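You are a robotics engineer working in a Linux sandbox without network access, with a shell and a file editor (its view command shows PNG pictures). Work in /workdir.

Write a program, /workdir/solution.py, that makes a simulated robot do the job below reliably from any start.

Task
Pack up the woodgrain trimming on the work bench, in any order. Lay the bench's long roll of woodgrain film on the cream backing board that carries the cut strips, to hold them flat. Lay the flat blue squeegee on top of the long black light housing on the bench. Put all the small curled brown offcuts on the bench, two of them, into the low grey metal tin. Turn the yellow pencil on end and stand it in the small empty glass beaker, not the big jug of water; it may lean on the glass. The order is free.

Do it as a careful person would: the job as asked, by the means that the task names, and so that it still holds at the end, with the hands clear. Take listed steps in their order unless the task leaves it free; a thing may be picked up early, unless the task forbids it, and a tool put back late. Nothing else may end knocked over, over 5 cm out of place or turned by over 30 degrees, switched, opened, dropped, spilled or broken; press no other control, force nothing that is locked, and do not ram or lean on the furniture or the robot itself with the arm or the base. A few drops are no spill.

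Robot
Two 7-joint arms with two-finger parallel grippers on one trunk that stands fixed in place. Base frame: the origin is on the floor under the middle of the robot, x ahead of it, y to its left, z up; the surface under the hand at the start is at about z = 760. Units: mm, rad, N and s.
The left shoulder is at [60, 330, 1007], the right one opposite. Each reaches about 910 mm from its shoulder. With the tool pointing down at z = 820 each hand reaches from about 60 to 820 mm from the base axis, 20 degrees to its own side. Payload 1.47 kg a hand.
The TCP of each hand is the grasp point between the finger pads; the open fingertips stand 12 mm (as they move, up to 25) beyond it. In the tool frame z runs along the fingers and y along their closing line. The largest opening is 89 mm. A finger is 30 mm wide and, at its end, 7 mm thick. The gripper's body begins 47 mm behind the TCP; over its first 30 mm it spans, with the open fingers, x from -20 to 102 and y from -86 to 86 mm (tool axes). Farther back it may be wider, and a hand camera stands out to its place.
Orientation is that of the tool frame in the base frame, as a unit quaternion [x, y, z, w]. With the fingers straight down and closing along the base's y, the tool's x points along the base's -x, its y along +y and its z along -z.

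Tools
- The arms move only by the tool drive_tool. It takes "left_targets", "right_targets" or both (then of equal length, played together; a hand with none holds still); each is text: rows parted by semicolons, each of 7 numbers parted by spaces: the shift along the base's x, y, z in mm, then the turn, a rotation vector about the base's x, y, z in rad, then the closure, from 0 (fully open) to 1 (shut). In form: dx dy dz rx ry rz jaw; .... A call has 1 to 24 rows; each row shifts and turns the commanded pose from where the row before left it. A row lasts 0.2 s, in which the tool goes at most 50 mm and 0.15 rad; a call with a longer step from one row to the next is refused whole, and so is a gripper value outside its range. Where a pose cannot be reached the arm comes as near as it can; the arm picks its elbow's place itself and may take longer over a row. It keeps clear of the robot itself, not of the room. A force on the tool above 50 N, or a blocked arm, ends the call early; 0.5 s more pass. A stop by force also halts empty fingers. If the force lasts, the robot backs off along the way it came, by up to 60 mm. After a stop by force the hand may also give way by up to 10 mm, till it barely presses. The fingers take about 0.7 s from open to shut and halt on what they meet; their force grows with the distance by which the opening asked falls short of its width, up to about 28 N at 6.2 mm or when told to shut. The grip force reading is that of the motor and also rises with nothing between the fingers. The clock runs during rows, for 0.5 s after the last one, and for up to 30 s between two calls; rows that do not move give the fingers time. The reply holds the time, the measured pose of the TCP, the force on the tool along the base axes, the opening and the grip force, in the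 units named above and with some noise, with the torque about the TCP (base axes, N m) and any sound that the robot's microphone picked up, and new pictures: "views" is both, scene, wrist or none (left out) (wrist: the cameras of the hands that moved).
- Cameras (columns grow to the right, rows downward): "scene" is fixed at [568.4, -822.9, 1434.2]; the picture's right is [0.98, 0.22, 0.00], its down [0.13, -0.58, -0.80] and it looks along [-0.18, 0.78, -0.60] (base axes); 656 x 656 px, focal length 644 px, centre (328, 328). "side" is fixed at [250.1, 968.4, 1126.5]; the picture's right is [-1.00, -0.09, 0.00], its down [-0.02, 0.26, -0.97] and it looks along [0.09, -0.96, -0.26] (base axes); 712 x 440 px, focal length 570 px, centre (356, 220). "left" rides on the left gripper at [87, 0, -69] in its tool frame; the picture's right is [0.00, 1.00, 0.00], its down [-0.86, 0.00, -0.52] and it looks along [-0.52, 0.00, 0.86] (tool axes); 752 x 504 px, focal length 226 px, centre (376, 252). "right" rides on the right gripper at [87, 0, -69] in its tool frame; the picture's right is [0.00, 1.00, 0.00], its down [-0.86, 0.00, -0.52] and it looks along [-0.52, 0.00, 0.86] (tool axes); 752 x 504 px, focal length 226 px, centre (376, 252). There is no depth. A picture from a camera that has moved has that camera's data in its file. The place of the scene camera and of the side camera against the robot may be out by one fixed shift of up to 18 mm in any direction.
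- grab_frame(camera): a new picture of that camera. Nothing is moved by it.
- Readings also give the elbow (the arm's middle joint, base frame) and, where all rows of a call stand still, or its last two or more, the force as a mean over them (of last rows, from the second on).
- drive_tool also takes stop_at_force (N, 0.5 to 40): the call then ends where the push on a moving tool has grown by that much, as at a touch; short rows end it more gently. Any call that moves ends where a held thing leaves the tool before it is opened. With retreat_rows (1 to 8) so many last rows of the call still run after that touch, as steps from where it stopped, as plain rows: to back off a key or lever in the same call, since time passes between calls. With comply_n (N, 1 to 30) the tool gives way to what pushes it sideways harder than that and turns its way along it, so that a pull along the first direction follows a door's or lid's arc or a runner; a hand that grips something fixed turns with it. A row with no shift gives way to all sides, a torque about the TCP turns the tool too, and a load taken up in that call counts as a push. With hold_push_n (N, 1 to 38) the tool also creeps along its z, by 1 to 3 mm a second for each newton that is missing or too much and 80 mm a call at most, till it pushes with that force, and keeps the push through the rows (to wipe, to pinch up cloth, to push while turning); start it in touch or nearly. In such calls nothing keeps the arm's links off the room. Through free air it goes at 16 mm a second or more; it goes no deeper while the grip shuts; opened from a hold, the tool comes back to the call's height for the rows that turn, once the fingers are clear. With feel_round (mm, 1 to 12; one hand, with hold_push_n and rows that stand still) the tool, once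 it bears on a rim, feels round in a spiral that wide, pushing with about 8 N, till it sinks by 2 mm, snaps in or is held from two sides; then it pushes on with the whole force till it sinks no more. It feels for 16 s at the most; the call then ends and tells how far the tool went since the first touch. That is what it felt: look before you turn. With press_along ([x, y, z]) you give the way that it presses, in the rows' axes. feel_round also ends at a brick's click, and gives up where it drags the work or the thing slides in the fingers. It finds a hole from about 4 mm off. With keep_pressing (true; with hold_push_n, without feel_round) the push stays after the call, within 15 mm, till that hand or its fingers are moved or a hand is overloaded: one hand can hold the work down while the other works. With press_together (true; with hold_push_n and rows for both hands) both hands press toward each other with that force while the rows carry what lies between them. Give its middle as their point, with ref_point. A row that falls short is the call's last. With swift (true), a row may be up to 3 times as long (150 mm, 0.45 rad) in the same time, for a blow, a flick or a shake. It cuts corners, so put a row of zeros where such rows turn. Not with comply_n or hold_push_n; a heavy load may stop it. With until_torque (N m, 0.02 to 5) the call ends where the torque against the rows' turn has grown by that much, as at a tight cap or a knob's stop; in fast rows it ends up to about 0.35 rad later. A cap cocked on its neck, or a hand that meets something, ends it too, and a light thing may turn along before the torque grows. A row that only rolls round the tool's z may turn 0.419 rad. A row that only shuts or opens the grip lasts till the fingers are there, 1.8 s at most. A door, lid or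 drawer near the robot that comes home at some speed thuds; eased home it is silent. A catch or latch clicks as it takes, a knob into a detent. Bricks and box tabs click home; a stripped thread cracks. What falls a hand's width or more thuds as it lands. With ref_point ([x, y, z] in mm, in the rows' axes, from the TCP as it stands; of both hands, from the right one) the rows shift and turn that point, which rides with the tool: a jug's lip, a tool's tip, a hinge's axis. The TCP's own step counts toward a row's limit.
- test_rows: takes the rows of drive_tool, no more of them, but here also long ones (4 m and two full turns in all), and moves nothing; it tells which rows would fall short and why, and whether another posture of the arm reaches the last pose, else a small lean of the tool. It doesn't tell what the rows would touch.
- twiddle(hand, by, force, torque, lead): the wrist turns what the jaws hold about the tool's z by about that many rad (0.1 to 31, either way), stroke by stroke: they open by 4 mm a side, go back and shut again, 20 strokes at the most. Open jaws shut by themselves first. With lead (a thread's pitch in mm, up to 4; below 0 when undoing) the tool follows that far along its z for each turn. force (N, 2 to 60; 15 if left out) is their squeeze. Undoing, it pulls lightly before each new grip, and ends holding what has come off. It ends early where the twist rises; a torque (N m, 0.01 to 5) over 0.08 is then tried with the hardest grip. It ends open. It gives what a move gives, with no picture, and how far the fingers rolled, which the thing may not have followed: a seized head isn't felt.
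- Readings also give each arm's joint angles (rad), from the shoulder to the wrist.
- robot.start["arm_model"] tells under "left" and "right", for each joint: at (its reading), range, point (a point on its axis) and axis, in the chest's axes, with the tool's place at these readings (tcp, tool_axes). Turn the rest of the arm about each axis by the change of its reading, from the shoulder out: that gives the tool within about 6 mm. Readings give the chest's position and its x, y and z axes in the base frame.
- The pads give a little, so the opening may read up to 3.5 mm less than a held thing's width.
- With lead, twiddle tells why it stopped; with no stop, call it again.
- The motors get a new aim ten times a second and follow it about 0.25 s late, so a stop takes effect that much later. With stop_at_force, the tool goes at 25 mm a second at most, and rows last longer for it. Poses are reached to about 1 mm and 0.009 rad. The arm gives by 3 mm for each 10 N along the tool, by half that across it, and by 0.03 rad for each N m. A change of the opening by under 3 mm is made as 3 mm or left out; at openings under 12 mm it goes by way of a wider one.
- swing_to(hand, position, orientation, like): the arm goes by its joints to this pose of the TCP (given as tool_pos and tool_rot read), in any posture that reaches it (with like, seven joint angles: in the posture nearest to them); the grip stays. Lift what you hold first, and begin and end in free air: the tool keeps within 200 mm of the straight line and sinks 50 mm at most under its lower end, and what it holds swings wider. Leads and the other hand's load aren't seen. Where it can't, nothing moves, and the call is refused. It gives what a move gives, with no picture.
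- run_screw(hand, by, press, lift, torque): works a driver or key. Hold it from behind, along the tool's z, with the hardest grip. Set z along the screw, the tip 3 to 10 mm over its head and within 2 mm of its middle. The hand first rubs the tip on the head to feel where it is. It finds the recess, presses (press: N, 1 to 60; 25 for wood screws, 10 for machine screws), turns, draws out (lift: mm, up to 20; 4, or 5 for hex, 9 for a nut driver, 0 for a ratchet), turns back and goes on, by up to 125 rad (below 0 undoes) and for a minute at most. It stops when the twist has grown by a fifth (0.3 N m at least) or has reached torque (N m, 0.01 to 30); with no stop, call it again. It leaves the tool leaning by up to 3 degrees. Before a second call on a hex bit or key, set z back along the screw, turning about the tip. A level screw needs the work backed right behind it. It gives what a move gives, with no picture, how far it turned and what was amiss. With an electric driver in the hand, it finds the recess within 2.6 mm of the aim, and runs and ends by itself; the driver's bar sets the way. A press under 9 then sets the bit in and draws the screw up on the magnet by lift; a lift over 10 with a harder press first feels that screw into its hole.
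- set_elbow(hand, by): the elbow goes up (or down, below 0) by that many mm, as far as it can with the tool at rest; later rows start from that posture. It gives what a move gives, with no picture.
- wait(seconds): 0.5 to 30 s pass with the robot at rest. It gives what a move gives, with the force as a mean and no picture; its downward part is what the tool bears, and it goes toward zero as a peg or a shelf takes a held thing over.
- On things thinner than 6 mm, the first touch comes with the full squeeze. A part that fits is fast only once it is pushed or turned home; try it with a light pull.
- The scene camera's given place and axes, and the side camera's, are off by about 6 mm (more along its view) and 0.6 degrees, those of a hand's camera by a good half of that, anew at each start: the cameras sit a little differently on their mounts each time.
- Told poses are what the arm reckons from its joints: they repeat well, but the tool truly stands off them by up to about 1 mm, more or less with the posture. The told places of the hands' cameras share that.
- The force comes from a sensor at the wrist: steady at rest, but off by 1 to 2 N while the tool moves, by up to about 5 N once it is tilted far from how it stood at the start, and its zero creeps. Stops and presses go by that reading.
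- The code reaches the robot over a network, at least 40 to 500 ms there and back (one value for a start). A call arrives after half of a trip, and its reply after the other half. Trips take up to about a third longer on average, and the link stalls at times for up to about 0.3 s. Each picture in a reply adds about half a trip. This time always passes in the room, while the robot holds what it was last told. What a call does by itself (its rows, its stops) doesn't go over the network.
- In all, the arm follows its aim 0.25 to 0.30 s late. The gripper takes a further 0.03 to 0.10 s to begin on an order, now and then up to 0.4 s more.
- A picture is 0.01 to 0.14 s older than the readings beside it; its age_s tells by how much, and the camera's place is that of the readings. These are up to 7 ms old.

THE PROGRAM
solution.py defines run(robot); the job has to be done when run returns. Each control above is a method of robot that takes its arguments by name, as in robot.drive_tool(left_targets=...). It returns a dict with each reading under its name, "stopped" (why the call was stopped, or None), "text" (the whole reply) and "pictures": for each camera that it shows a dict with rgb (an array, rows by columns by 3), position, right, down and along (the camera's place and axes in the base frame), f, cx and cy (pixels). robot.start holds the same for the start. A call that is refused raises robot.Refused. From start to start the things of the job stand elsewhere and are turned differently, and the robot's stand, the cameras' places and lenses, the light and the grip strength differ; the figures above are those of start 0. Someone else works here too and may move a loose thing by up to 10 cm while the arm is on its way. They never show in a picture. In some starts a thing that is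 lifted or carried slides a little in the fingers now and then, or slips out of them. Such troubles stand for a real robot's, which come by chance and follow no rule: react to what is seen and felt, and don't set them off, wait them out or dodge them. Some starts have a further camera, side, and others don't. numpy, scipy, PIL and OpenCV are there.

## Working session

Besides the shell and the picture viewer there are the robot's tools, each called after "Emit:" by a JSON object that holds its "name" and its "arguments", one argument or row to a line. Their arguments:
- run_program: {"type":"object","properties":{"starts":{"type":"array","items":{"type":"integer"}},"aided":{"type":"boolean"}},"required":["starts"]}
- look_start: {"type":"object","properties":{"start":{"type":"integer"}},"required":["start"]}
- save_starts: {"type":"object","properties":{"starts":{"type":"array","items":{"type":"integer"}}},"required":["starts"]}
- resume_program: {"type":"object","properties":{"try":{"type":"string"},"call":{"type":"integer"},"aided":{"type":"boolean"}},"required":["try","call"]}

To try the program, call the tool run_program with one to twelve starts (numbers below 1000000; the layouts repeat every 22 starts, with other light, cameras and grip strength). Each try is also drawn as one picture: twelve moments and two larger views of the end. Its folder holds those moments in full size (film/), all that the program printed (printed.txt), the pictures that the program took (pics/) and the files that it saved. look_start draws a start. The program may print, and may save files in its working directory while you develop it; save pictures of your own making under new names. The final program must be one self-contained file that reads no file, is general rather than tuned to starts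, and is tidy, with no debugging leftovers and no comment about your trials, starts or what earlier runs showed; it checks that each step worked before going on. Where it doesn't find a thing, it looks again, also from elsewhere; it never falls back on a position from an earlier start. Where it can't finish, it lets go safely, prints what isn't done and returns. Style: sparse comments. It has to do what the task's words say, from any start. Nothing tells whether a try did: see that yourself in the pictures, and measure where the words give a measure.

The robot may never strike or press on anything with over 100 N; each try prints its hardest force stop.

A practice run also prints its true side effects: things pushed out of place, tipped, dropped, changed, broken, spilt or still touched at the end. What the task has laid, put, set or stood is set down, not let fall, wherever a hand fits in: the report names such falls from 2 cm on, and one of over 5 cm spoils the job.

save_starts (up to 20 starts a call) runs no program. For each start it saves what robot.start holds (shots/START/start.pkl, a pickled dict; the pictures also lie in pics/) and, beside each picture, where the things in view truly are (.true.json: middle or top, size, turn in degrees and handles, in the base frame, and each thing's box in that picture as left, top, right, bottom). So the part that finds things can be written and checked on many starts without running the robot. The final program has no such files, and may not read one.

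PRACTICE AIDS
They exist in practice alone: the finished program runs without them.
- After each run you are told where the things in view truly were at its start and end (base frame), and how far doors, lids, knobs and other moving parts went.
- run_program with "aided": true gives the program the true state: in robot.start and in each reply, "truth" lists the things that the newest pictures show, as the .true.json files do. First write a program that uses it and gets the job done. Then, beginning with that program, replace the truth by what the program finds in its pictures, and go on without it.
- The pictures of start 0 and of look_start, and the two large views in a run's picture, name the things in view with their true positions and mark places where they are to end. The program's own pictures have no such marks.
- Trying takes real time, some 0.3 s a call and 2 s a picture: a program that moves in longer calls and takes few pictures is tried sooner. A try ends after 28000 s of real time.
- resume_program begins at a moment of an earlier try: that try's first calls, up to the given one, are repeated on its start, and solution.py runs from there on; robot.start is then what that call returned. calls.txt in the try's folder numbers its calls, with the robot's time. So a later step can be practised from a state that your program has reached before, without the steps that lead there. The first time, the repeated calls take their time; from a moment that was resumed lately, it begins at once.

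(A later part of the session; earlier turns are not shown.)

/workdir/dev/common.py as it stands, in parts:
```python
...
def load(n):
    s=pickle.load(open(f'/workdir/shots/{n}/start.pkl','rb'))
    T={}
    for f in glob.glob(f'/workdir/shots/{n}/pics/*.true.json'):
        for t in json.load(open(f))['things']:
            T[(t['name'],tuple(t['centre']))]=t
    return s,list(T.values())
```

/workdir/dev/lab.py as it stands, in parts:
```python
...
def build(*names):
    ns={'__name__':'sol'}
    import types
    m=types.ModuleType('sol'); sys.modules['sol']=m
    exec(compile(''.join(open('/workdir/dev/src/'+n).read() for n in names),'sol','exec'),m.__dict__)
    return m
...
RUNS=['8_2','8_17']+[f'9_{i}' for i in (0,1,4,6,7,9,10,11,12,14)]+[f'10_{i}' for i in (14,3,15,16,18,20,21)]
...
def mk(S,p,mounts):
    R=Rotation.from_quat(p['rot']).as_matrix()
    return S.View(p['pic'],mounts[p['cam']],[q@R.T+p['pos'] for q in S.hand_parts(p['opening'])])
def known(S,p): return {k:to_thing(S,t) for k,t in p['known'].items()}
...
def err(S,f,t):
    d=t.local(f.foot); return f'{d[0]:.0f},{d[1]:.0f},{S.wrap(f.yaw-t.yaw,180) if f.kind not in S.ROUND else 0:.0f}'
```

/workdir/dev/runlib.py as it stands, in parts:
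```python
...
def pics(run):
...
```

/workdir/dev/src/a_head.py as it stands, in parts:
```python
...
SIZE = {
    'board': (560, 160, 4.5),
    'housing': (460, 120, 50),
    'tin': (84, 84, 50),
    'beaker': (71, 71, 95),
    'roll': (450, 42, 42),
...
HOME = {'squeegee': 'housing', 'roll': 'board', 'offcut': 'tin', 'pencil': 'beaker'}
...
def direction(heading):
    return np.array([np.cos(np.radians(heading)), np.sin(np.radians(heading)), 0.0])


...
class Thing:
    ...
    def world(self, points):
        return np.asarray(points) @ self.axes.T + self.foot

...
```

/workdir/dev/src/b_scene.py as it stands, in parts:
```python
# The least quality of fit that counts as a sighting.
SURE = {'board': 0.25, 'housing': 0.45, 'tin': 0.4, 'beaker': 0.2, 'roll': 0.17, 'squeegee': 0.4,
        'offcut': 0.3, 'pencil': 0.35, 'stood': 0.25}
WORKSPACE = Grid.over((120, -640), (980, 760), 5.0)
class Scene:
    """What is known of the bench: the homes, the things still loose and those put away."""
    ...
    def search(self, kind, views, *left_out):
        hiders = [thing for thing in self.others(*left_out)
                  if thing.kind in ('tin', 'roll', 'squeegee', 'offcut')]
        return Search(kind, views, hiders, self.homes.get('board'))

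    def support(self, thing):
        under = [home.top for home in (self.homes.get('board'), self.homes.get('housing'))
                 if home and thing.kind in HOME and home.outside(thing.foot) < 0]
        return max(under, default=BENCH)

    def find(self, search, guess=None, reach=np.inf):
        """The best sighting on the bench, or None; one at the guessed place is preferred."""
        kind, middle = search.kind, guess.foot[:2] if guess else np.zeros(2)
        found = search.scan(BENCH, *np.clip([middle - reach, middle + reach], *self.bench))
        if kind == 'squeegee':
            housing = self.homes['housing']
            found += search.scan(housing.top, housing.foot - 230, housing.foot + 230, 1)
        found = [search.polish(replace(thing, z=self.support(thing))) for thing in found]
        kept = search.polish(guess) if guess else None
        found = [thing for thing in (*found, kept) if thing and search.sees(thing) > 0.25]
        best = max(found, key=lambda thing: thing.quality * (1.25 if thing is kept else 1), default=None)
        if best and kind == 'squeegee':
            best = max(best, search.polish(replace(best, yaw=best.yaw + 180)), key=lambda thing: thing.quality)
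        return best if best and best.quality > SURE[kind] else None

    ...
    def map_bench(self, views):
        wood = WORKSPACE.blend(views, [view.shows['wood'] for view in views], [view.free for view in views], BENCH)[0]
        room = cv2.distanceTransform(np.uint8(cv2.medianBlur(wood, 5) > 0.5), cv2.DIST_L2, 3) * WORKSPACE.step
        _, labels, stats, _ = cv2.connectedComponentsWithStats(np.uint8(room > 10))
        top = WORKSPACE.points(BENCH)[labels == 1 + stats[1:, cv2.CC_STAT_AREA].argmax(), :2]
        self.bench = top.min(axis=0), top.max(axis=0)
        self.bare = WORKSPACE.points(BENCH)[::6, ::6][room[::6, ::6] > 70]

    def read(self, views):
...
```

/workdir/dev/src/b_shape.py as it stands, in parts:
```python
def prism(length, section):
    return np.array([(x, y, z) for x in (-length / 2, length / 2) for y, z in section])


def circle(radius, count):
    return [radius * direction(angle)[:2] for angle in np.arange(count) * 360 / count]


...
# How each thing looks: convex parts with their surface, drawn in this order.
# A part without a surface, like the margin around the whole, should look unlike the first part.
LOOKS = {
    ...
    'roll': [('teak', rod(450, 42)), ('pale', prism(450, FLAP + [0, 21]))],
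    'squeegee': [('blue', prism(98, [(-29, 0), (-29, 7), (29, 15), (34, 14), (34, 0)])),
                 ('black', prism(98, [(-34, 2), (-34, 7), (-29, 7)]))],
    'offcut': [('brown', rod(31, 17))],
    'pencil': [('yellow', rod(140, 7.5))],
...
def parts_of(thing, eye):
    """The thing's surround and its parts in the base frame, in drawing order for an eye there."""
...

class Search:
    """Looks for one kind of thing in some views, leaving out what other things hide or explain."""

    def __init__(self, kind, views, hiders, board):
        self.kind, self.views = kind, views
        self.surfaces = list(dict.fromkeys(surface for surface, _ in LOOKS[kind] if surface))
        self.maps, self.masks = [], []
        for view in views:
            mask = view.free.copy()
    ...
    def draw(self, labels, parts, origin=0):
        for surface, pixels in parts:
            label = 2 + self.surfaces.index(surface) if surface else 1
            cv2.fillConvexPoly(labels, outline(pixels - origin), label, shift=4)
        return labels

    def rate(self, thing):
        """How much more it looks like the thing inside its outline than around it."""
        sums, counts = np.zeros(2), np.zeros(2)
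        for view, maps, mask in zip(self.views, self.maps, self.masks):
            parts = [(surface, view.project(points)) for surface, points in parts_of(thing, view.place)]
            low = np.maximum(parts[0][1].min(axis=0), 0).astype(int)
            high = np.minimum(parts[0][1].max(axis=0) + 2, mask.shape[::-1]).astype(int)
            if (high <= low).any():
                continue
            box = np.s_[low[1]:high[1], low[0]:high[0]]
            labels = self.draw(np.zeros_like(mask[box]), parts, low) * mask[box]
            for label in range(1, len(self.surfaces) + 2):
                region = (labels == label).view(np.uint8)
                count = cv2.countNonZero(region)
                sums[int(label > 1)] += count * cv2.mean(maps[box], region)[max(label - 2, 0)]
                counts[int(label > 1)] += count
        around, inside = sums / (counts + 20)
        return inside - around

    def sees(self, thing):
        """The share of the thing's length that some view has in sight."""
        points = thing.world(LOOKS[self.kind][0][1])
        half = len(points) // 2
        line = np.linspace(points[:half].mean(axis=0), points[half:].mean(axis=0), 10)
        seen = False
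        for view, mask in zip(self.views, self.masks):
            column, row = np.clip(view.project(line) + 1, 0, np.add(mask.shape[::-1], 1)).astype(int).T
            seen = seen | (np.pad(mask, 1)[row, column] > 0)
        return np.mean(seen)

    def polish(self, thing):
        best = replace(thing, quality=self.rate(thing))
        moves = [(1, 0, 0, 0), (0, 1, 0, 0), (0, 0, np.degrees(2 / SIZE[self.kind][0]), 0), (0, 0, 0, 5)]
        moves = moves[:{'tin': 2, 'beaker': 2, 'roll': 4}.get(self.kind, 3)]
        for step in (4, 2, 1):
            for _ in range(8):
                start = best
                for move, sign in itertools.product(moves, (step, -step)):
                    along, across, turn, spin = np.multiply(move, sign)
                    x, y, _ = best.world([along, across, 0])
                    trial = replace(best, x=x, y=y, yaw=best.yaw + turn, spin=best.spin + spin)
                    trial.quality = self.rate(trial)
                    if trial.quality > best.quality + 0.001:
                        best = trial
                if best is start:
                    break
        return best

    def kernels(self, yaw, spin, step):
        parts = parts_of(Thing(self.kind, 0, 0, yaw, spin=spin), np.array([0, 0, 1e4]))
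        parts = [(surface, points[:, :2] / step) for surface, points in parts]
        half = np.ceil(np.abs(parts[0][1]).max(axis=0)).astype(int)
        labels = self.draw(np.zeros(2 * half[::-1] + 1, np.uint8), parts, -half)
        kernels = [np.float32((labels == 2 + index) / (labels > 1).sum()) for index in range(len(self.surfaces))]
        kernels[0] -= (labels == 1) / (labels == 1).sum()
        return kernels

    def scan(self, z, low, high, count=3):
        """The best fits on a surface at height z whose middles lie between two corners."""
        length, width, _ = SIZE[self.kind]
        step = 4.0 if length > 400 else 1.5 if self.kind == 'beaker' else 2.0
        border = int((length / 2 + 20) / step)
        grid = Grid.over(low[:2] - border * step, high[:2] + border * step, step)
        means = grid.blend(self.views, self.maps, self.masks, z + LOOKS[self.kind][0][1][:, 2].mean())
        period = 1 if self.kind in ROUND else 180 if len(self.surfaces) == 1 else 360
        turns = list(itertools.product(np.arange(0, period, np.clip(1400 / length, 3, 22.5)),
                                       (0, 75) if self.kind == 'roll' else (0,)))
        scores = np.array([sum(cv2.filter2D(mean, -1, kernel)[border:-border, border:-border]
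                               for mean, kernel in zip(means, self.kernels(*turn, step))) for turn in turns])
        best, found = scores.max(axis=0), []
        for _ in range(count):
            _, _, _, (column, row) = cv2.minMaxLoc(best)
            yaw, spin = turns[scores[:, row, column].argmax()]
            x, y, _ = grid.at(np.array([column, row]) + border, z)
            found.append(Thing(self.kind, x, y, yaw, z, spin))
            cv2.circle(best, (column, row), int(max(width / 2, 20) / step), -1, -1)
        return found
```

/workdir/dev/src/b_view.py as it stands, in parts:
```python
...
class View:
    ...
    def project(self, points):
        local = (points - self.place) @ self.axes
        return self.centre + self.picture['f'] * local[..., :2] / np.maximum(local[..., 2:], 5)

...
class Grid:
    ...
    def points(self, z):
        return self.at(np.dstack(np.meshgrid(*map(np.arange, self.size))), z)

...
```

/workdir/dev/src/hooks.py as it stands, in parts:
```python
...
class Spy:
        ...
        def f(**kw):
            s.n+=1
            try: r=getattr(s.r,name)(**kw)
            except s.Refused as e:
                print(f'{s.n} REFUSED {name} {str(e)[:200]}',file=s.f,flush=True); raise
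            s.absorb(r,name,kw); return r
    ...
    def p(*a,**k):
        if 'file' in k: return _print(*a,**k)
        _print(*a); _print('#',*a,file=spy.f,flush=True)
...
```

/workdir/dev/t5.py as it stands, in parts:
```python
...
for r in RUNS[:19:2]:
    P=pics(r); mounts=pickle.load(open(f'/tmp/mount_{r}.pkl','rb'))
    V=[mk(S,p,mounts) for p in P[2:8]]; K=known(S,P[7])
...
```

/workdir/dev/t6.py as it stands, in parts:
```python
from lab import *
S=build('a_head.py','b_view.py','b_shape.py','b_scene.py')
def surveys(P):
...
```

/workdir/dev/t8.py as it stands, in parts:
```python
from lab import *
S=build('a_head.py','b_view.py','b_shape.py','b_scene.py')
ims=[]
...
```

View /workdir/dev/m0.jpg

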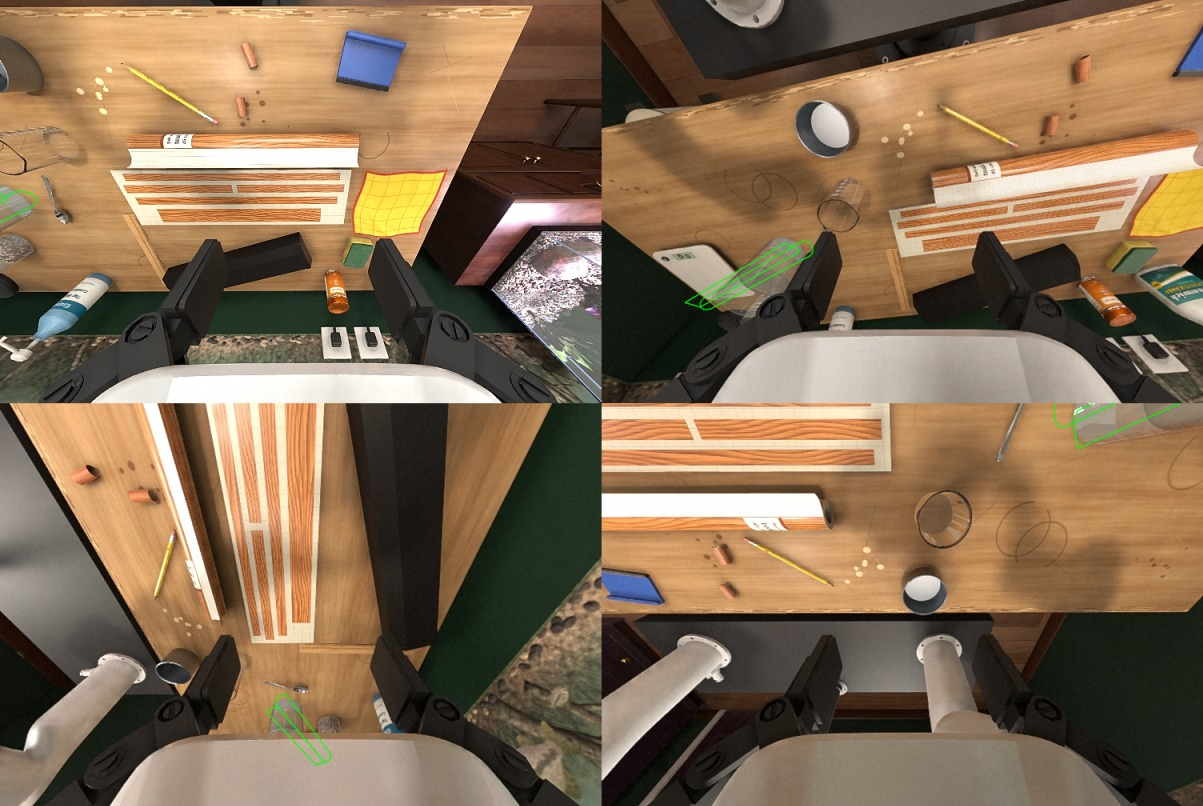

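```bash
cd /workdir/dev/src && python - <<'E'
s=open('b_shape.py').read()
a=s.index('    def rate(self'); b=s.index('    def sees(self')
s=s[:a]+'''    def rate(self, thing):
        """How much more it looks like the thing inside its outline than around it."""
        sums, counts = np.zeros((2, len(self.surfaces) + 1))
        for view, maps, mask in zip(self.views, self.maps, self.masks):
            parts = [(surface, view.project(points)) for surface, points in parts_of(thing, view.place)]
            low = np.maximum(parts[0][1].min(axis=0), 0).astype(int)
            high = np.minimum(parts[0][1].max(axis=0) + 2, mask.shape[::-1]).astype(int)
            if (high <= low).any():
                continue
            box = np.s_[low[1]:high[1], low[0]:high[0]]
            labels = self.draw(np.zeros_like(mask[box]), parts, low) * mask[box]
            for index in range(len(sums)):
                region = (labels == index + 1).view(np.uint8)
                count, means = cv2.countNonZero(region), cv2.mean(maps[box], region)
                sums[index] += count * (means[index - 1] if index else sum(means))
                counts[index] += count
        means = sums / (counts + 20)
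        return np.prod((means[1:] + 0.01) ** (counts[1:] / counts[1:].sum())) - means[0] if counts[1:].any() else -1

'''+s[b:]
s=s.replace('''        kernels = [np.float32((labels == 2 + index) / (labels > 1).sum()) for index in range(len(self.surfaces))]
        kernels[0] -= (labels == 1) / (labels == 1).sum()
        return kernels
''','''        return [np.float32((labels == 2 + index) / (labels > 1).sum() - (labels == 1) / (labels == 1).sum())
                for index in range(len(self.surfaces))]
''')
s=s.replace("""    'squeegee': [('blue', prism(98, [(-29, 0), (-29, 7), (29, 15), (34, 14), (34, 0)])),
                 ('black', prism(98, [(-34, 2), (-34, 7), (-29, 7)]))],
""","""    'squeegee': [('blue', prism(98, [(-31.5, 0), (-31.5, 11), (31.5, 11), (31.5, 0)]))],
""")
s=s.replace("should look unlike the first part.","should look unlike all of them.")
open('b_shape.py','w').write(s)
s=open('b_scene.py').read()
s=s.replace('''        if best and kind == 'squeegee':
            best = max(best, search.polish(replace(best, yaw=best.yaw + 180)), key=lambda thing: thing.quality)
''','')
s=s.replace("'offcut': 0.3,","'offcut': 0.45,").replace("'tin': 0.4,","'tin': 0.35,")
open('b_scene.py','w').write(s)
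E
cd .. && sed -i "/bench{np.round/d" t6.py && (python t6.py 8_2 8_17 9_0 9_1 9_4 9_6 9_7 9_9 9_10 9_11 > /tmp/a.txt 2>&1 & python t6.py 9_12 9_14 10_14 10_3 10_15 10_16 10_18 10_20 10_21 > /tmp/b.txt 2>&1; wait); cat /tmp/a.txt /tmp/b.txt
```

```text
8_2 #2 14s |bo 1,0,0 q53 |ho -1,1,0 q79 |ti 1,-1,0 q93 |be 2,-0,0 q53 |sq 2,5,0 q89 |ro 0,-15,-0 q47 |pe 8,-1,-0 q80 |of -1,0,2 q79 |of 1,-1,3 q73
8_2 #38 8s |SQ -2,3,-1 q93 |STOOD q0.69 homes 54 67 65 51
8_17 #2 15s |bo 0,-0,0 q55 |ho -1,-1,-0 q96 |ti 0,0,0 q93 |be 2,1,0 q54 |sq 0,3,-0 q90 |ro 1,-6,-0 q58 |pe 9,-0,-0 q83 |of -1,0,0 q80 |of 0,-0,0 q78
8_17 #38 8s |SQ 2,4,2 q91 |RO 2,3,0 q31 |STOOD q0.80 homes 53 83 70 45
9_0 #2 12s |bo -0,-1,-0 q65 |ho -0,-0,-0 q95 |ti 0,-2,0 q92 |be 1,1,0 q57 |sq -1,2,0 q87 |ro 2,0,0 q71 |pe 8,-1,0 q72 |of -1,1,-1 q77 |of -0,-0,1 q74
9_0 #41 9s |SQ -2,5,0 q95 |STOOD q0.86 homes 63 83 60 56
9_1 #2 12s |bo 0,0,0 q49 |ho -0,1,-0 q89 |ti -1,-1,0 q92 |be 3,1,0 q63 |sq 1,4,-0 q91 |ro 0,-11,-0 q39 |pe 4,0,-0 q83 |of 0,0,-2 q75 |of 0,-0,-0 q68
9_1 #41 8s |SQ -2,4,-3 q92 |STOOD q0.84 homes 51 80 69 56
9_4 #2 11s |bo -0,-1,0 q46 |ho -2,0,0 q91 |ti 1,-0,0 q81 |be 0,-0,0 q52 |sq -1,6,0 q90 |ro -0,-4,0 q51 |pe 7,0,0 q81 |of 0,0,0 q80 |of -0,1,-1 q66
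9_4 #41 8s |SQ -2,5,-0 q93 |RO 9,16,-0 q17 |STOOD q0.82 homes 48 82 57 43
9_6 #2 11s |bo 1,-1,0 q49 |ho -0,-0,-0 q93 |ti 1,1,0 q93 |be 0,0,0 q62 |sq -1,5,-2 q84 |ro -2,-16,0 q48 |pe 4,-1,1 q79 |of 0,1,-3 q77 |of -1,-1,-4 q70
9_6 #38 8s |SQ -1,4,1 q92 |RO 16,15,-0 q20 |STOOD q0.87 homes 47 82 74 57
9_7 #2 11s |bo -1,0,0 q50 |ho -0,0,-0 q75 |ti 1,0,0 q86 |be 4,-0,0 q55 |sq -2,4,0 q87 |ro 0,-15,-0 q46 |pe 8,1,0 q82 |of -0,1,-1 q80 |of 0,0,2 q78
9_7 #38 8s |SQ -2,5,-0 q94 |STOOD q0.78 homes 57 61 54 54
9_9 #2 18s |bo 0,0,-0 q51 |ho -1,0,1 q90 |ti 0,1,0 q92 |be 1,0,0 q60 |sq -1,4,0 q90 |ro 0,-14,-1 q47 |pe 6,-0,1 q83 |of 0,2,1 q80 |of -1,1,2 q78
9_9 #38 9s |SQ -3,5,-0 q94 |STOOD q0.69 homes 56 80 70 52
9_10 #2 12s |bo 0,0,0 q50 |ho -1,3,-0 q96 |ti -0,-1,0 q94 |be 1,0,0 q51 |sq -0,5,0 q89 |ro 1,-11,-0 q49 |pe 5,-1,0 q84 |of 0,-1,1 q77 |of 0,0,4 q75
9_10 #23 10s |pe 5,-1,0 q81 |of -2,-1,2 q76 |of 0,-1,0 q71 |SQ -0,4,1 q93 homes 52 83 95 60
9_10 #47 8s |SQ -0,3,1 q93 |STOOD q0.78 homes 53 83 70 56
9_11 #2 11s |bo 0,0,0 q50 |ho -0,-0,0 q95 |ti -1,-0,0 q93 |be 1,-0,0 q59 |sq -0,3,-1 q90 |ro 0,-13,-0 q47 |pe 9,0,0 q79 |of 0,-1,0 q80 |of 0,0,-1 q80
9_11 #41 8s |SQ -0,5,-0 q96 |STOOD q0.80 homes 54 82 64 59
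9_12 #2 13s |bo 1,-1,0 q65 |ho -2,-1,1 q95 |ti -0,-2,0 q77 |be 3,-0,0 q50 |sq 2,4,0 q86 |ro -3,0,0 q67 |pe 6,-2,1 q70 |of 0,4,2 q74 |of 3,0,1 q72
9_12 #38 12s |SQ -2,5,0 q93 |STOOD q0.73 homes 62 84 52 48
9_14 #2 13s |bo 1,1,0 q52 |ho 1,1,-0 q88 |ti -1,-0,0 q93 |be 2,1,0 q65 |sq -0,6,1 q88 |ro 0,-13,0 q45 |pe 5,1,0 q76 |of -1,0,0 q79 |of -1,-1,2 q75
9_14 #29 11s |pe 7,1,0 q76 |of 1,1,2 q65 |SQ -2,3,1 q93 homes 55 78 83 58
9_14 #44 12s |pe 5,1,-0 q75 |SQ -2,3,-1 q93 homes 55 78 80 59
9_14 #56 8s |SQ -2,3,-1 q93 |STOOD q0.86 homes 55 78 79 56
10_14 #2 13s |bo 0,1,0 q52 |ho 1,1,-0 q88 |ti -1,-0,0 q93 |be 1,1,0 q65 |sq -0,5,1 q88 |ro -1,-13,0 q45 |pe 6,1,0 q75 |of -1,0,-3 q79 |of 0,-0,2 q74
10_14 #11 9s |sq -1,4,-1 q84 |ro -1,-15,-0 q45 |pe 4,1,0 q76 |of -2,0,0 q78 |of -1,-2,2 q73 homes 57 88 94 58
10_14 #50 9s |SQ -1,3,1 q95 |STOOD q0.84 homes 55 77 74 59
10_3 #2 17s |bo 0,0,0 q69 |ho -1,1,0 q95 |ti -0,-1,0 q93 |be 1,0,0 q61 |sq -1,5,-1 q89 |ro -0,0,0 q68 |pe 5,0,0 q80 |of -1,-0,1 q82 |of 1,1,2 q75
10_3 #17 11s |ro -1,5,0 q63 |pe 4,0,0 q78 |of -1,-1,1 q79 |of -0,1,-2 q74 |SQ -2,5,1 q94 homes 68 81 94 59
10_3 #47 8s |SQ -2,5,-1 q93 |RO -1,5,0 q28 |STOOD q0.86 homes 65 82 48 56
10_15 #2 13s |bo -2,-1,0 q48 |ho -2,0,-0 q89 |ti -1,-2,0 q93 |be 2,-1,0 q44 |sq -1,3,0 q86 |ro -2,-5,0 q56 |pe 4,1,-0 q79 |of -0,1,1 q79 |of -1,-0,1 q73
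10_15 #23 13s |ho -4,0,-0 q75 |pe 6,1,-0 q82 |of -1,-0,3 q76 |of -1,0,1 q73 |SQ 3,5,2 q90 |RO -1,2,-0 q34 homes 51 75 94 40
10_16 #2 12s |bo 0,0,0 q67 |ho 0,-0,0 q96 |ti 0,0,0 q94 |be 2,-1,0 q64 |sq 1,2,-0 q83 |ro -1,0,-0 q69 |pe 6,-0,-0 q80 |of 1,-0,-0 q74 |of 0,1,0 q74
10_16 #17 8s |ro -1,18,1 q43 |pe 6,-0,-0 q84 |of 1,-1,-0 q80 |of 1,-0,-3 q67 |SQ 2,3,2 q96 homes 37 83 94 55
10_16 #47 8s |SQ 2,3,0 q95 |STOOD q0.83 homes 63 82 70 56
10_18 #2 13s |bo 1,-1,0 q45 |ho 1,2,1 q77 |ti 1,1,0 q90 |be 3,-1,0 q46 |sq -0,2,1 q86 |ro 0,-13,-0 q48 |pe 4,-1,-0 q74 |of -1,1,-0 q83 |of 0,1,1 q82
10_18 #38 8s |SQ -2,4,-0 q93 |STOOD q0.84 homes 50 67 58 48
10_20 #2 12s |bo 1,0,0 q53 |ho -0,-0,0 q96 |ti 0,0,0 q92 |be 3,-1,0 q62 |sq -0,4,-1 q89 |ro 0,-11,-0 q49 |pe 9,0,0 q74 |of 1,1,-2 q79 |of 1,-0,-2 q78
10_20 #41 8s |SQ -0,6,1 q91 |STOOD q0.76 homes 54 82 51 58
10_21 #2 11s |bo -1,0,-0 q51 |ho -1,-1,0 q85 |ti 1,0,0 q94 |be 1,-0,0 q63 |sq -1,3,4 q83 |ro -2,-15,-0 q48 |pe 5,-0,0 q73 |of 1,2,-1 q80 |of 1,1,2 q78
10_21 #38 7s |SQ 1,4,-0 q95 |RO -1,2,-0 q31 |STOOD q0.80 homes 52 77 59 59
```

```bash
cd /workdir/dev && python - <<'E'
s=open('src/b_shape.py').read()
s=s.replace('''                count, means = cv2.countNonZero(region), cv2.mean(maps[box], region)
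                sums[index] += count * (means[index - 1] if index else sum(means))
''','''                count = cv2.countNonZero(region)
                sums[index] += count * cv2.mean(maps[box], region)[max(index - 1, 0)]
''')
s=s.replace("should look unlike all of them.","should look unlike the first part.")
open('src/b_shape.py','w').write(s)
E
cat > t9.py <<'E'
from lab import *
S=build('a_head.py','b_view.py','b_shape.py','b_scene.py')
def surveys(P):
    out=[];i=0
    while i<len(P)-5:
        if all(abs(p['pos'][2]-1040)<3 for p in P[i:i+6]): out.append(list(range(i,i+6))); i+=6
        else: i+=1
    return out
runs=RUNS[int(sys.argv[1])::2]
for r in runs:
    P=pics(r); mounts=pickle.load(open(f'/tmp/mount_{r}.pkl','rb')); line=r
    for n,idx in enumerate(surveys(P)):
        if r=='10_15' and n>1: break
        V=[mk(S,P[i],mounts) for i in ([0,1] if n==0 else [])+idx]
        K=known(S,P[idx[-1]]); sc=S.Scene(); sc.map_bench(V)
        sc.homes={t.kind:t for t in K.values() if t.kind in S.HOME.values()}
        sc.homes['board']=sc.search('board',V).polish(sc.homes['board'])
        t=[t for t in K.values() if t.kind=='roll'][0]
        se=sc.search('roll',V); f=sc.find(se)
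        g=max((se.polish(S.replace(t,spin=sp,z=sc.support(t))) for sp in (0,40,75)),key=lambda t:t.quality)
        line+=f' | {err(S,f,t)} s{f.spin:.0f} q{f.quality*100:.0f}' if f else ' | NONE'
        line+=f' ({err(S,g,t)} s{g.spin:.0f} q{g.quality*100:.0f})'
    print(line,flush=True)
E
(python t9.py 0 > /tmp/a.txt 2>&1 & python t9.py 1 > /tmp/b.txt 2>&1; wait); cat /tmp/a.txt /tmp/b.txt
```

```text
8_2 | 0,-13,-0 s35 q54 (0,0,0 s0 q66) | 13,23,-1 s0 q19 (3,4,-0 s-15 q36)
9_0 | 2,-0,0 s0 q77 (2,0,0 s0 q77) | NONE (-0,1,-0 s-5 q28)
9_4 | 0,-8,0 s20 q53 (-0,-1,0 s0 q56) | -23,18,-1 s0 q26 (0,1,0 s-10 q29)
9_7 | -4,-13,0 s35 q53 (-2,0,0 s0 q65) | -19,13,-1 s0 q17 (-0,-2,0 s-5 q37)
9_10 | -2,-11,-0 s30 q57 (0,0,0 s0 q68) | 19,23,-0 s0 q20 (0,4,1 s-15 q34) | 16,23,-0 s0 q20 (0,4,1 s-10 q34)
9_12 | -3,-0,0 s5 q69 (-2,2,1 s0 q71) | NONE (0,2,1 s0 q23)
10_14 | 0,-11,0 s30 q53 (0,1,0 s0 q65) | 0,-11,0 s30 q49 (0,1,0 s0 q66) | 20,22,-0 s0 q21 (2,4,0 s-10 q35)
10_15 | -0,-7,0 s20 q58 (-1,0,0 s0 q61) | -3,1,-0 s-10 q38 (0,1,0 s-10 q38)
10_18 | 0,-15,-0 s35 q54 (-0,-1,0 s0 q64) | 18,22,-0 s0 q20 (4,3,0 s-10 q33)
10_21 | -1,-7,0 s20 q60 (0,0,0 s0 q64) | -2,-0,-0 s-5 q33 (0,2,-0 s-10 q35)
8_17 | -2,-6,-0 s20 q62 (0,0,-0 s0 q66) | 0,3,-0 s-10 q34 (0,3,0 s-10 q34)
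9_1 | -4,-12,-0 s30 q47 (0,0,0 s0 q59) | NONE (0,4,0 s-10 q30)
9_6 | -2,-9,0 s20 q59 (-0,-1,0 s0 q63) | -4,23,0 s20 q26 (-0,0,0 s-5 q33)
9_9 | 0,-11,0 s30 q56 (1,0,0 s0 q65) | 5,11,-0 s0 q19 (0,0,1 s0 q35)
9_11 | 0,-11,0 s30 q55 (0,0,0 s0 q66) | NONE (-1,4,0 s-5 q29)
9_14 | 0,-13,0 s35 q52 (1,1,0 s0 q65) | 22,22,0 s0 q19 (0,4,0 s-10 q33) | 22,22,0 s0 q19 (1,4,0 s-10 q34) | 18,23,-0 s0 q19 (0,4,0 s-10 q33)
10_3 | 0,-1,0 s0 q73 (-0,-1,0 s0 q73) | -0,4,0 s-20 q70 (-0,4,0 s-20 q70) | -1,6,0 s-20 q32 (-0,6,0 s-20 q32)
10_16 | 1,-1,-1 s0 q74 (-0,-1,-1 s0 q74) | 1,18,1 s155 q45 (0,2,-3 s80 q13) | -696,60,-3 s-30 q18 (-0,12,0 s40 q8)
10_20 | 0,-12,0 s30 q56 (-0,-0,0 s0 q67) | 26,21,0 s0 q21 (1,3,0 s-10 q38)
```

```bash
cd /workdir/dev && python - <<'E'
s=open('src/b_shape.py').read()
s=s.replace('''        moves = [(1, 0, 0, 0), (0, 1, 0, 0), (0, 0, np.degrees(2 / SIZE[self.kind][0]), 0), (0, 0, 0, 5)]
        moves = moves[:{'tin': 2, 'beaker': 2, 'roll': 4}.get(self.kind, 3)]
''','''        moves = [(1, 0, 0, 0), (0, 1, 0, 0), (0, 0, np.degrees(2 / SIZE[self.kind][0]), 0),
                 (0, 0, 0, 5), (0, -2, 0, 5)]
        moves = moves[:{'tin': 2, 'beaker': 2, 'roll': 5}.get(self.kind, 3)]
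''')
s=s.replace('''            cv2.circle(best, (column, row), int(max(width / 2, 20) / step), -1, -1)
''','''            ends = np.int32([column, row] + np.outer([-1, 1], direction(yaw)[:2]) * length / 4 / step)
            cv2.line(best, *map(tuple, ends.tolist()), -1, int(max(width / 2, 24) / step))
''')
s=s.replace("def scan(self, z, low, high, count=3):","def scan(self, z, low, high, count=4):")
open('src/b_shape.py','w').write(s)
E
(python t9.py 0 > /tmp/a.txt 2>&1 & python t9.py 1 > /tmp/b.txt 2>&1; wait); cat /tmp/a.txt /tmp/b.txt
```

```text
8_2 | 0,-8,0 s25 q55 (0,0,0 s0 q66) | -1,3,-0 s-10 q35 (3,4,-0 s-15 q36)
9_0 | 2,-0,0 s0 q77 (2,0,0 s0 q77) | 3,11,-3 s-20 q19 (-0,1,-0 s-5 q28)
9_4 | -1,-1,0 s0 q56 (0,-1,0 s0 q56) | -14,6,-0 s-20 q38 (0,6,0 s-20 q39)
9_7 | -4,-11,-0 s30 q54 (-2,0,0 s0 q65) | -3,-2,0 s-5 q37 (-0,-2,0 s-5 q37)
9_10 | -2,-8,0 s25 q57 (0,0,0 s0 q68) | 19,28,-0 s10 q20 (-2,4,1 s-10 q34) | 16,23,-0 s0 q20 (0,4,1 s-10 q34)
9_12 | -2,2,0 s0 q71 (-2,2,1 s0 q71) | -718,27,-3 s-40 q19 (0,2,1 s0 q23)
10_14 | -0,1,0 s0 q65 (0,1,0 s0 q65) | 2,1,0 s0 q66 (0,1,0 s0 q66) | -14,26,0 s10 q21 (2,4,0 s-10 q35)
10_15 | -2,0,0 s0 q61 (-1,0,0 s0 q61) | -1,6,-0 s-20 q45 (0,6,0 s-20 q45)
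10_18 | -0,-1,0 s0 q64 (-0,-1,0 s0 q64) | -2,22,-0 s0 q20 (4,3,0 s-10 q33)
10_21 | 0,0,0 s0 q64 (0,0,0 s0 q64) | -2,6,-0 s-20 q44 (0,6,0 s-20 q44)
8_17 | -1,1,-0 s0 q66 (0,0,-0 s0 q66) | 16,7,0 s-20 q43 (0,7,0 s-20 q44)
9_1 | 0,-8,0 s25 q49 (-1,0,0 s0 q60) | NONE (0,4,0 s-10 q30)
9_6 | -0,-1,0 s0 q62 (-0,-1,0 s0 q63) | 0,6,-0 s-20 q44 (0,6,0 s-20 q44)
9_9 | -0,-8,0 s25 q56 (1,0,0 s0 q65) | 1,1,1 s-5 q35 (0,0,1 s0 q35)
9_11 | -2,-11,-0 s30 q55 (0,0,0 s0 q66) | 710,-30,-8 s-40 q18 (-2,4,0 s-5 q29)
9_14 | 0,-7,0 s25 q53 (1,1,0 s0 q65) | 22,22,0 s0 q19 (0,4,0 s-10 q33) | -22,22,0 s0 q18 (1,4,0 s-10 q34) | 18,23,-0 s0 q19 (0,4,0 s-10 q33)
10_3 | 0,-1,0 s0 q73 (-0,-1,0 s0 q73) | -1,4,0 s-20 q70 (-0,4,0 s-20 q70) | -1,6,0 s-20 q32 (-0,6,0 s-20 q32)
10_16 | 1,-1,-1 s0 q74 (1,-1,-1 s0 q74) | 1,18,1 s155 q45 (-0,2,-3 s80 q13) | -708,62,-4 s-30 q18 (-0,12,0 s40 q8)
10_20 | -0,0,0 s0 q68 (0,0,0 s0 q67) | 709,112,29 s50 q39 (1,3,0 s-10 q38)
```

```bash
cd /workdir/dev && python - <<'E'
s=open('src/b_shape.py').read()
a=s.index("        means = sums / (counts + 20)"); b=s.index('    def sees(self')
s=s[:a]+'''        around, first = sums[:2] / (counts[:2] + 20)
        return np.sqrt(first * sums[1:].sum() / (counts[1:].sum() + 20)) - around

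'''+s[b:]
s=s.replace('''        return [np.float32((labels == 2 + index) / (labels > 1).sum() - (labels == 1) / (labels == 1).sum())
                for index in range(len(self.surfaces))]
''','''        kernels = [np.float32((labels == 2 + index) / (labels > 1).sum()) for index in range(len(self.surfaces))]
        kernels[0] -= (labels == 1) / (labels == 1).sum()
        return kernels
''')
a=s.index("    def polish(self"); b=s.index('    def kernels(self')
s=s[:a]+'''    def nudged(self, thing, along, across, turn, spin):
        x, y, _ = thing.world([along, across, 0])
        trial = replace(thing, x=x, y=y, yaw=thing.yaw + turn, spin=thing.spin + spin)
        trial.quality = self.rate(trial)
        return trial

    def polish(self, thing):
        starts = [(0, 0)]
        if self.kind == 'roll':
            starts += itertools.product(range(-24, 25, 6), np.array([-90, -45, -15, 0, 15, 45, 90, 150]) - thing.spin)
        best = best_of(self.nudged(thing, 0, across, 0, spin) for across, spin in starts)
        moves = np.diag([1, 1, np.degrees(2 / SIZE[self.kind][0]), 5])
        moves = moves[:{'tin': 2, 'beaker': 2, 'roll': 4}.get(self.kind, 3)]
        for step in (4, 2, 1):
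            for _ in range(8):
                start = best
                for move, sign in itertools.product(moves, (step, -step)):
                    trial = self.nudged(best, *(move * sign))
                    if trial.quality > best.quality + 0.001:
                        best = trial
                if best is start:
                    break
        return best

'''+s[b:]
s=s.replace('''class Search:''','''def best_of(things):
    return max(things, key=lambda thing: thing.quality)


class Search:''')
open('src/b_shape.py','w').write(s)
E
sed -i "s/se=sc.search('roll',V); f=sc.find(se)/se=sc.search('roll',V); t0=time.time(); f=sc.find(se); line+=f' {time.time()-t0:.0f}s'/; s/for sp in (0,40,75))/for sp in (0,))/" t9.py
(python t9.py 0 > /tmp/a.txt 2>&1 & python t9.py 1 > /tmp/b.txt 2>&1; wait); cat /tmp/a.txt /tmp/b.txt
```

```text
8_2 4s | NONE (0,0,0 s0 q58) 3s | NONE (0,4,0 s-5 q31)
9_0 4s | NONE (2,0,0 s0 q72) 4s | NONE (-0,1,-0 s-5 q22)
9_4 5s | 2,-1,0 s0 q45 (-0,-1,0 s0 q45) 4s | NONE (0,8,1 s-25 q26)
9_7 5s | NONE (-2,0,0 s0 q57) 4s | NONE (-0,-2,0 s-5 q28)
9_10 3s | -0,0,0 s0 q61 (0,0,0 s0 q61) 3s | NONE (-0,2,1 s0 q27) 3s | NONE (-0,3,1 s-5 q29)
9_12 3s | NONE (-2,2,1 s0 q66) 3s | NONE (0,-12,1 s0 q15)
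10_14 3s | NONE (0,1,0 s0 q56) 3s | 2,1,0 s0 q58 (0,1,0 s0 q58) 3s | NONE (0,4,0 s-10 q28)
10_15 3s | -0,-4,0 s15 q49 (-1,0,0 s0 q52) 3s | NONE (0,5,0 s-20 q33)
10_18 3s | NONE (-0,-2,0 s0 q56) 3s | NONE (4,3,0 s-10 q27)
10_21 3s | -1,-5,0 s15 q52 (0,0,0 s0 q56) 3s | 2,8,0 s-25 q31 (0,8,0 s-25 q31)
8_17 5s | 0,1,-0 s0 q56 (0,0,-0 s0 q56) 5s | 16,10,0 s-25 q30 (0,10,0 s-25 q31)
9_1 4s | NONE (0,0,0 s0 q48) 4s | NONE (0,4,0 s-10 q24)
9_6 4s | -0,-1,0 s0 q53 (-0,-2,1 s0 q53) 5s | -0,7,0 s-25 q31 (0,8,0 s-25 q31)
9_9 6s | -0,-0,0 s0 q59 (1,0,0 s0 q59) 3s | NONE (0,0,1 s0 q26)
9_11 3s | NONE (0,0,0 s0 q58) 3s | NONE (-2,4,0 s-5 q24)
9_14 3s | NONE (1,1,0 s0 q57) 3s | NONE (0,3,0 s0 q25) 3s | NONE (0,4,0 s-5 q28) 3s | NONE (0,4,0 s-10 q27)
10_3 3s | 0,-1,0 s0 q69 (0,-1,0 s0 q69) 3s | -0,4,0 s-20 q68 (-0,4,0 s-20 q68) 3s | NONE (-0,6,0 s-20 q28)
10_16 3s | -0,-0,-0 s0 q69 (0,0,-0 s0 q69) 3s | NONE (-0,18,1 s130 q43) 3s | NONE (2,12,-1 s-50 q20)
10_20 3s | -0,0,0 s0 q60 (0,0,0 s0 q60) 3s | NONE (0,2,0 s-5 q28)
```

```bash
cd /workdir/dev && python - <<'E'
s=open('src/b_shape.py').read()
a=s.index("    def kernels(self"); b=s.index('    def scan(self')
s=s[:a]+'''    def rate_map(self, means, step, yaw, spin):
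        """The rating at every place of a map, for one way that the thing may lie."""
        parts = parts_of(Thing(self.kind, 0, 0, yaw, spin=spin), np.array([0, 0, 1e4]))
        parts = [(surface, points[:, :2] / step) for surface, points in parts]
        half = np.ceil(np.abs(parts[0][1]).max(axis=0)).astype(int)
        labels = self.draw(np.zeros(2 * half[::-1] + 1, np.uint8), parts, -half)
        regions = [np.float32(labels == index + 1) for index in range(len(means) + 1)]
        sums = [cv2.filter2D(mean, -1, region) for mean, region in zip([means[0], *means], regions)]
        return contrast(sums, [region.sum() for region in regions])

'''+s[b:]
s=s.replace('''        scores = np.array([sum(cv2.filter2D(mean, -1, kernel)[border:-border, border:-border]
                               for mean, kernel in zip(means, self.kernels(*turn, step))) for turn in turns])
''','''        scores = np.array([self.rate_map(means, step, *turn)[border:-border, border:-border] for turn in turns])
''')
s=s.replace('''        around, first = sums[:2] / (counts[:2] + 20)
        return np.sqrt(first * sums[1:].sum() / (counts[1:].sum() + 20)) - around
''','''        return contrast(sums, counts)
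''')
s=s.replace('''def best_of(things):''','''def contrast(sums, counts):
    """From the evidence in the surround and on each surface: how much more the inside looks like the thing."""
    around, first = (sums[index] / (counts[index] + 20) for index in (0, 1))
    return np.sqrt(np.abs(first * sum(sums[1:]) / (sum(counts[1:]) + 20))) - around


def best_of(things):''')
s=s.replace('''        """How much more it looks like the thing inside its outline than around it."""\n''','')
s=s.replace("def scan(self, z, low, high, count=4):","def scan(self, z, low, high, count=3):")
open('src/b_shape.py','w').write(s)
E
(python t9.py 0 > /tmp/a.txt 2>&1 & python t9.py 1 > /tmp/b.txt 2>&1; wait); cat /tmp/a.txt /tmp/b.txt
```

```text
8_2 4s | 3,0,0 s0 q58 (0,0,0 s0 q58) 4s | 1,3,-0 s-5 q31 (0,4,0 s-5 q31)
9_0 4s | 1,0,0 s0 q72 (2,0,0 s0 q72) 4s | -1,1,-0 s-5 q22 (-0,1,-0 s-5 q22)
9_4 4s | 2,-1,0 s0 q45 (-0,-1,0 s0 q45) 4s | 17,9,0 s-25 q25 (0,8,1 s-25 q26)
9_7 4s | -0,-0,0 s0 q57 (-2,0,0 s0 q57) 4s | 1,-2,0 s-5 q28 (-0,-2,0 s-5 q28)
9_10 4s | -0,0,0 s0 q61 (0,0,0 s0 q61) 4s | -1,4,1 s-10 q29 (-0,2,1 s0 q27) 4s | -1,3,1 s-5 q29 (-0,3,1 s-5 q29)
9_12 5s | -2,2,0 s0 q67 (-2,2,1 s0 q66) 4s | NONE (0,-12,1 s0 q15)
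10_14 4s | 1,1,0 s0 q57 (0,1,0 s0 q56) 4s | -0,1,0 s0 q58 (0,1,0 s0 q58) 4s | 2,5,0 s-5 q20 (0,4,0 s-10 q28)
10_15 4s | -0,-0,0 s0 q52 (-1,0,0 s0 q52) 4s | -15,5,0 s-20 q32 (0,5,0 s-20 q33)
10_18 4s | -0,-2,0 s0 q56 (-0,-2,0 s0 q56) 4s | 2,2,0 s0 q26 (4,3,0 s-10 q27)
10_21 4s | -0,-0,0 s0 q56 (0,0,0 s0 q56) 4s | 2,8,0 s-25 q31 (0,8,0 s-25 q31)
8_17 4s | 0,0,-0 s0 q56 (0,0,-0 s0 q56) 4s | 20,10,0 s-25 q30 (0,10,0 s-25 q31)
9_1 4s | -0,-0,0 s0 q48 (0,0,0 s0 q48) 4s | 1,3,-0 s-5 q23 (0,4,0 s-10 q24)
9_6 4s | -0,-1,0 s0 q53 (-0,-2,1 s0 q53) 4s | -0,7,0 s-25 q31 (0,8,0 s-25 q31)
9_9 4s | -0,-0,0 s0 q59 (1,0,0 s0 q59) 4s | -2,-0,1 s0 q26 (0,0,1 s0 q26)
9_11 4s | -1,-0,-0 s0 q58 (0,0,0 s0 q58) 4s | 1,3,-0 s-5 q23 (-2,4,0 s-5 q24)
9_14 4s | 1,1,0 s0 q57 (1,1,0 s0 q57) 4s | 2,4,0 s-5 q19 (0,3,0 s0 q25) 4s | 2,4,0 s-5 q19 (0,4,0 s-5 q28) 4s | 2,4,0 s-10 q27 (0,4,0 s-10 q27)
10_3 5s | -0,-1,0 s0 q68 (0,-1,0 s0 q69) 4s | -0,4,0 s-20 q68 (-0,4,0 s-20 q68) 4s | -1,6,0 s-20 q28 (-0,6,0 s-20 q28)
10_16 4s | 0,-1,-1 s0 q69 (0,0,-0 s0 q69) 4s | 1,19,1 s130 q43 (-0,18,1 s130 q43) 4s | NONE (2,12,-1 s-50 q20)
10_20 4s | -0,0,0 s0 q60 (0,0,0 s0 q60) 4s | 2,3,0 s-10 q30 (0,2,0 s-5 q28)
```

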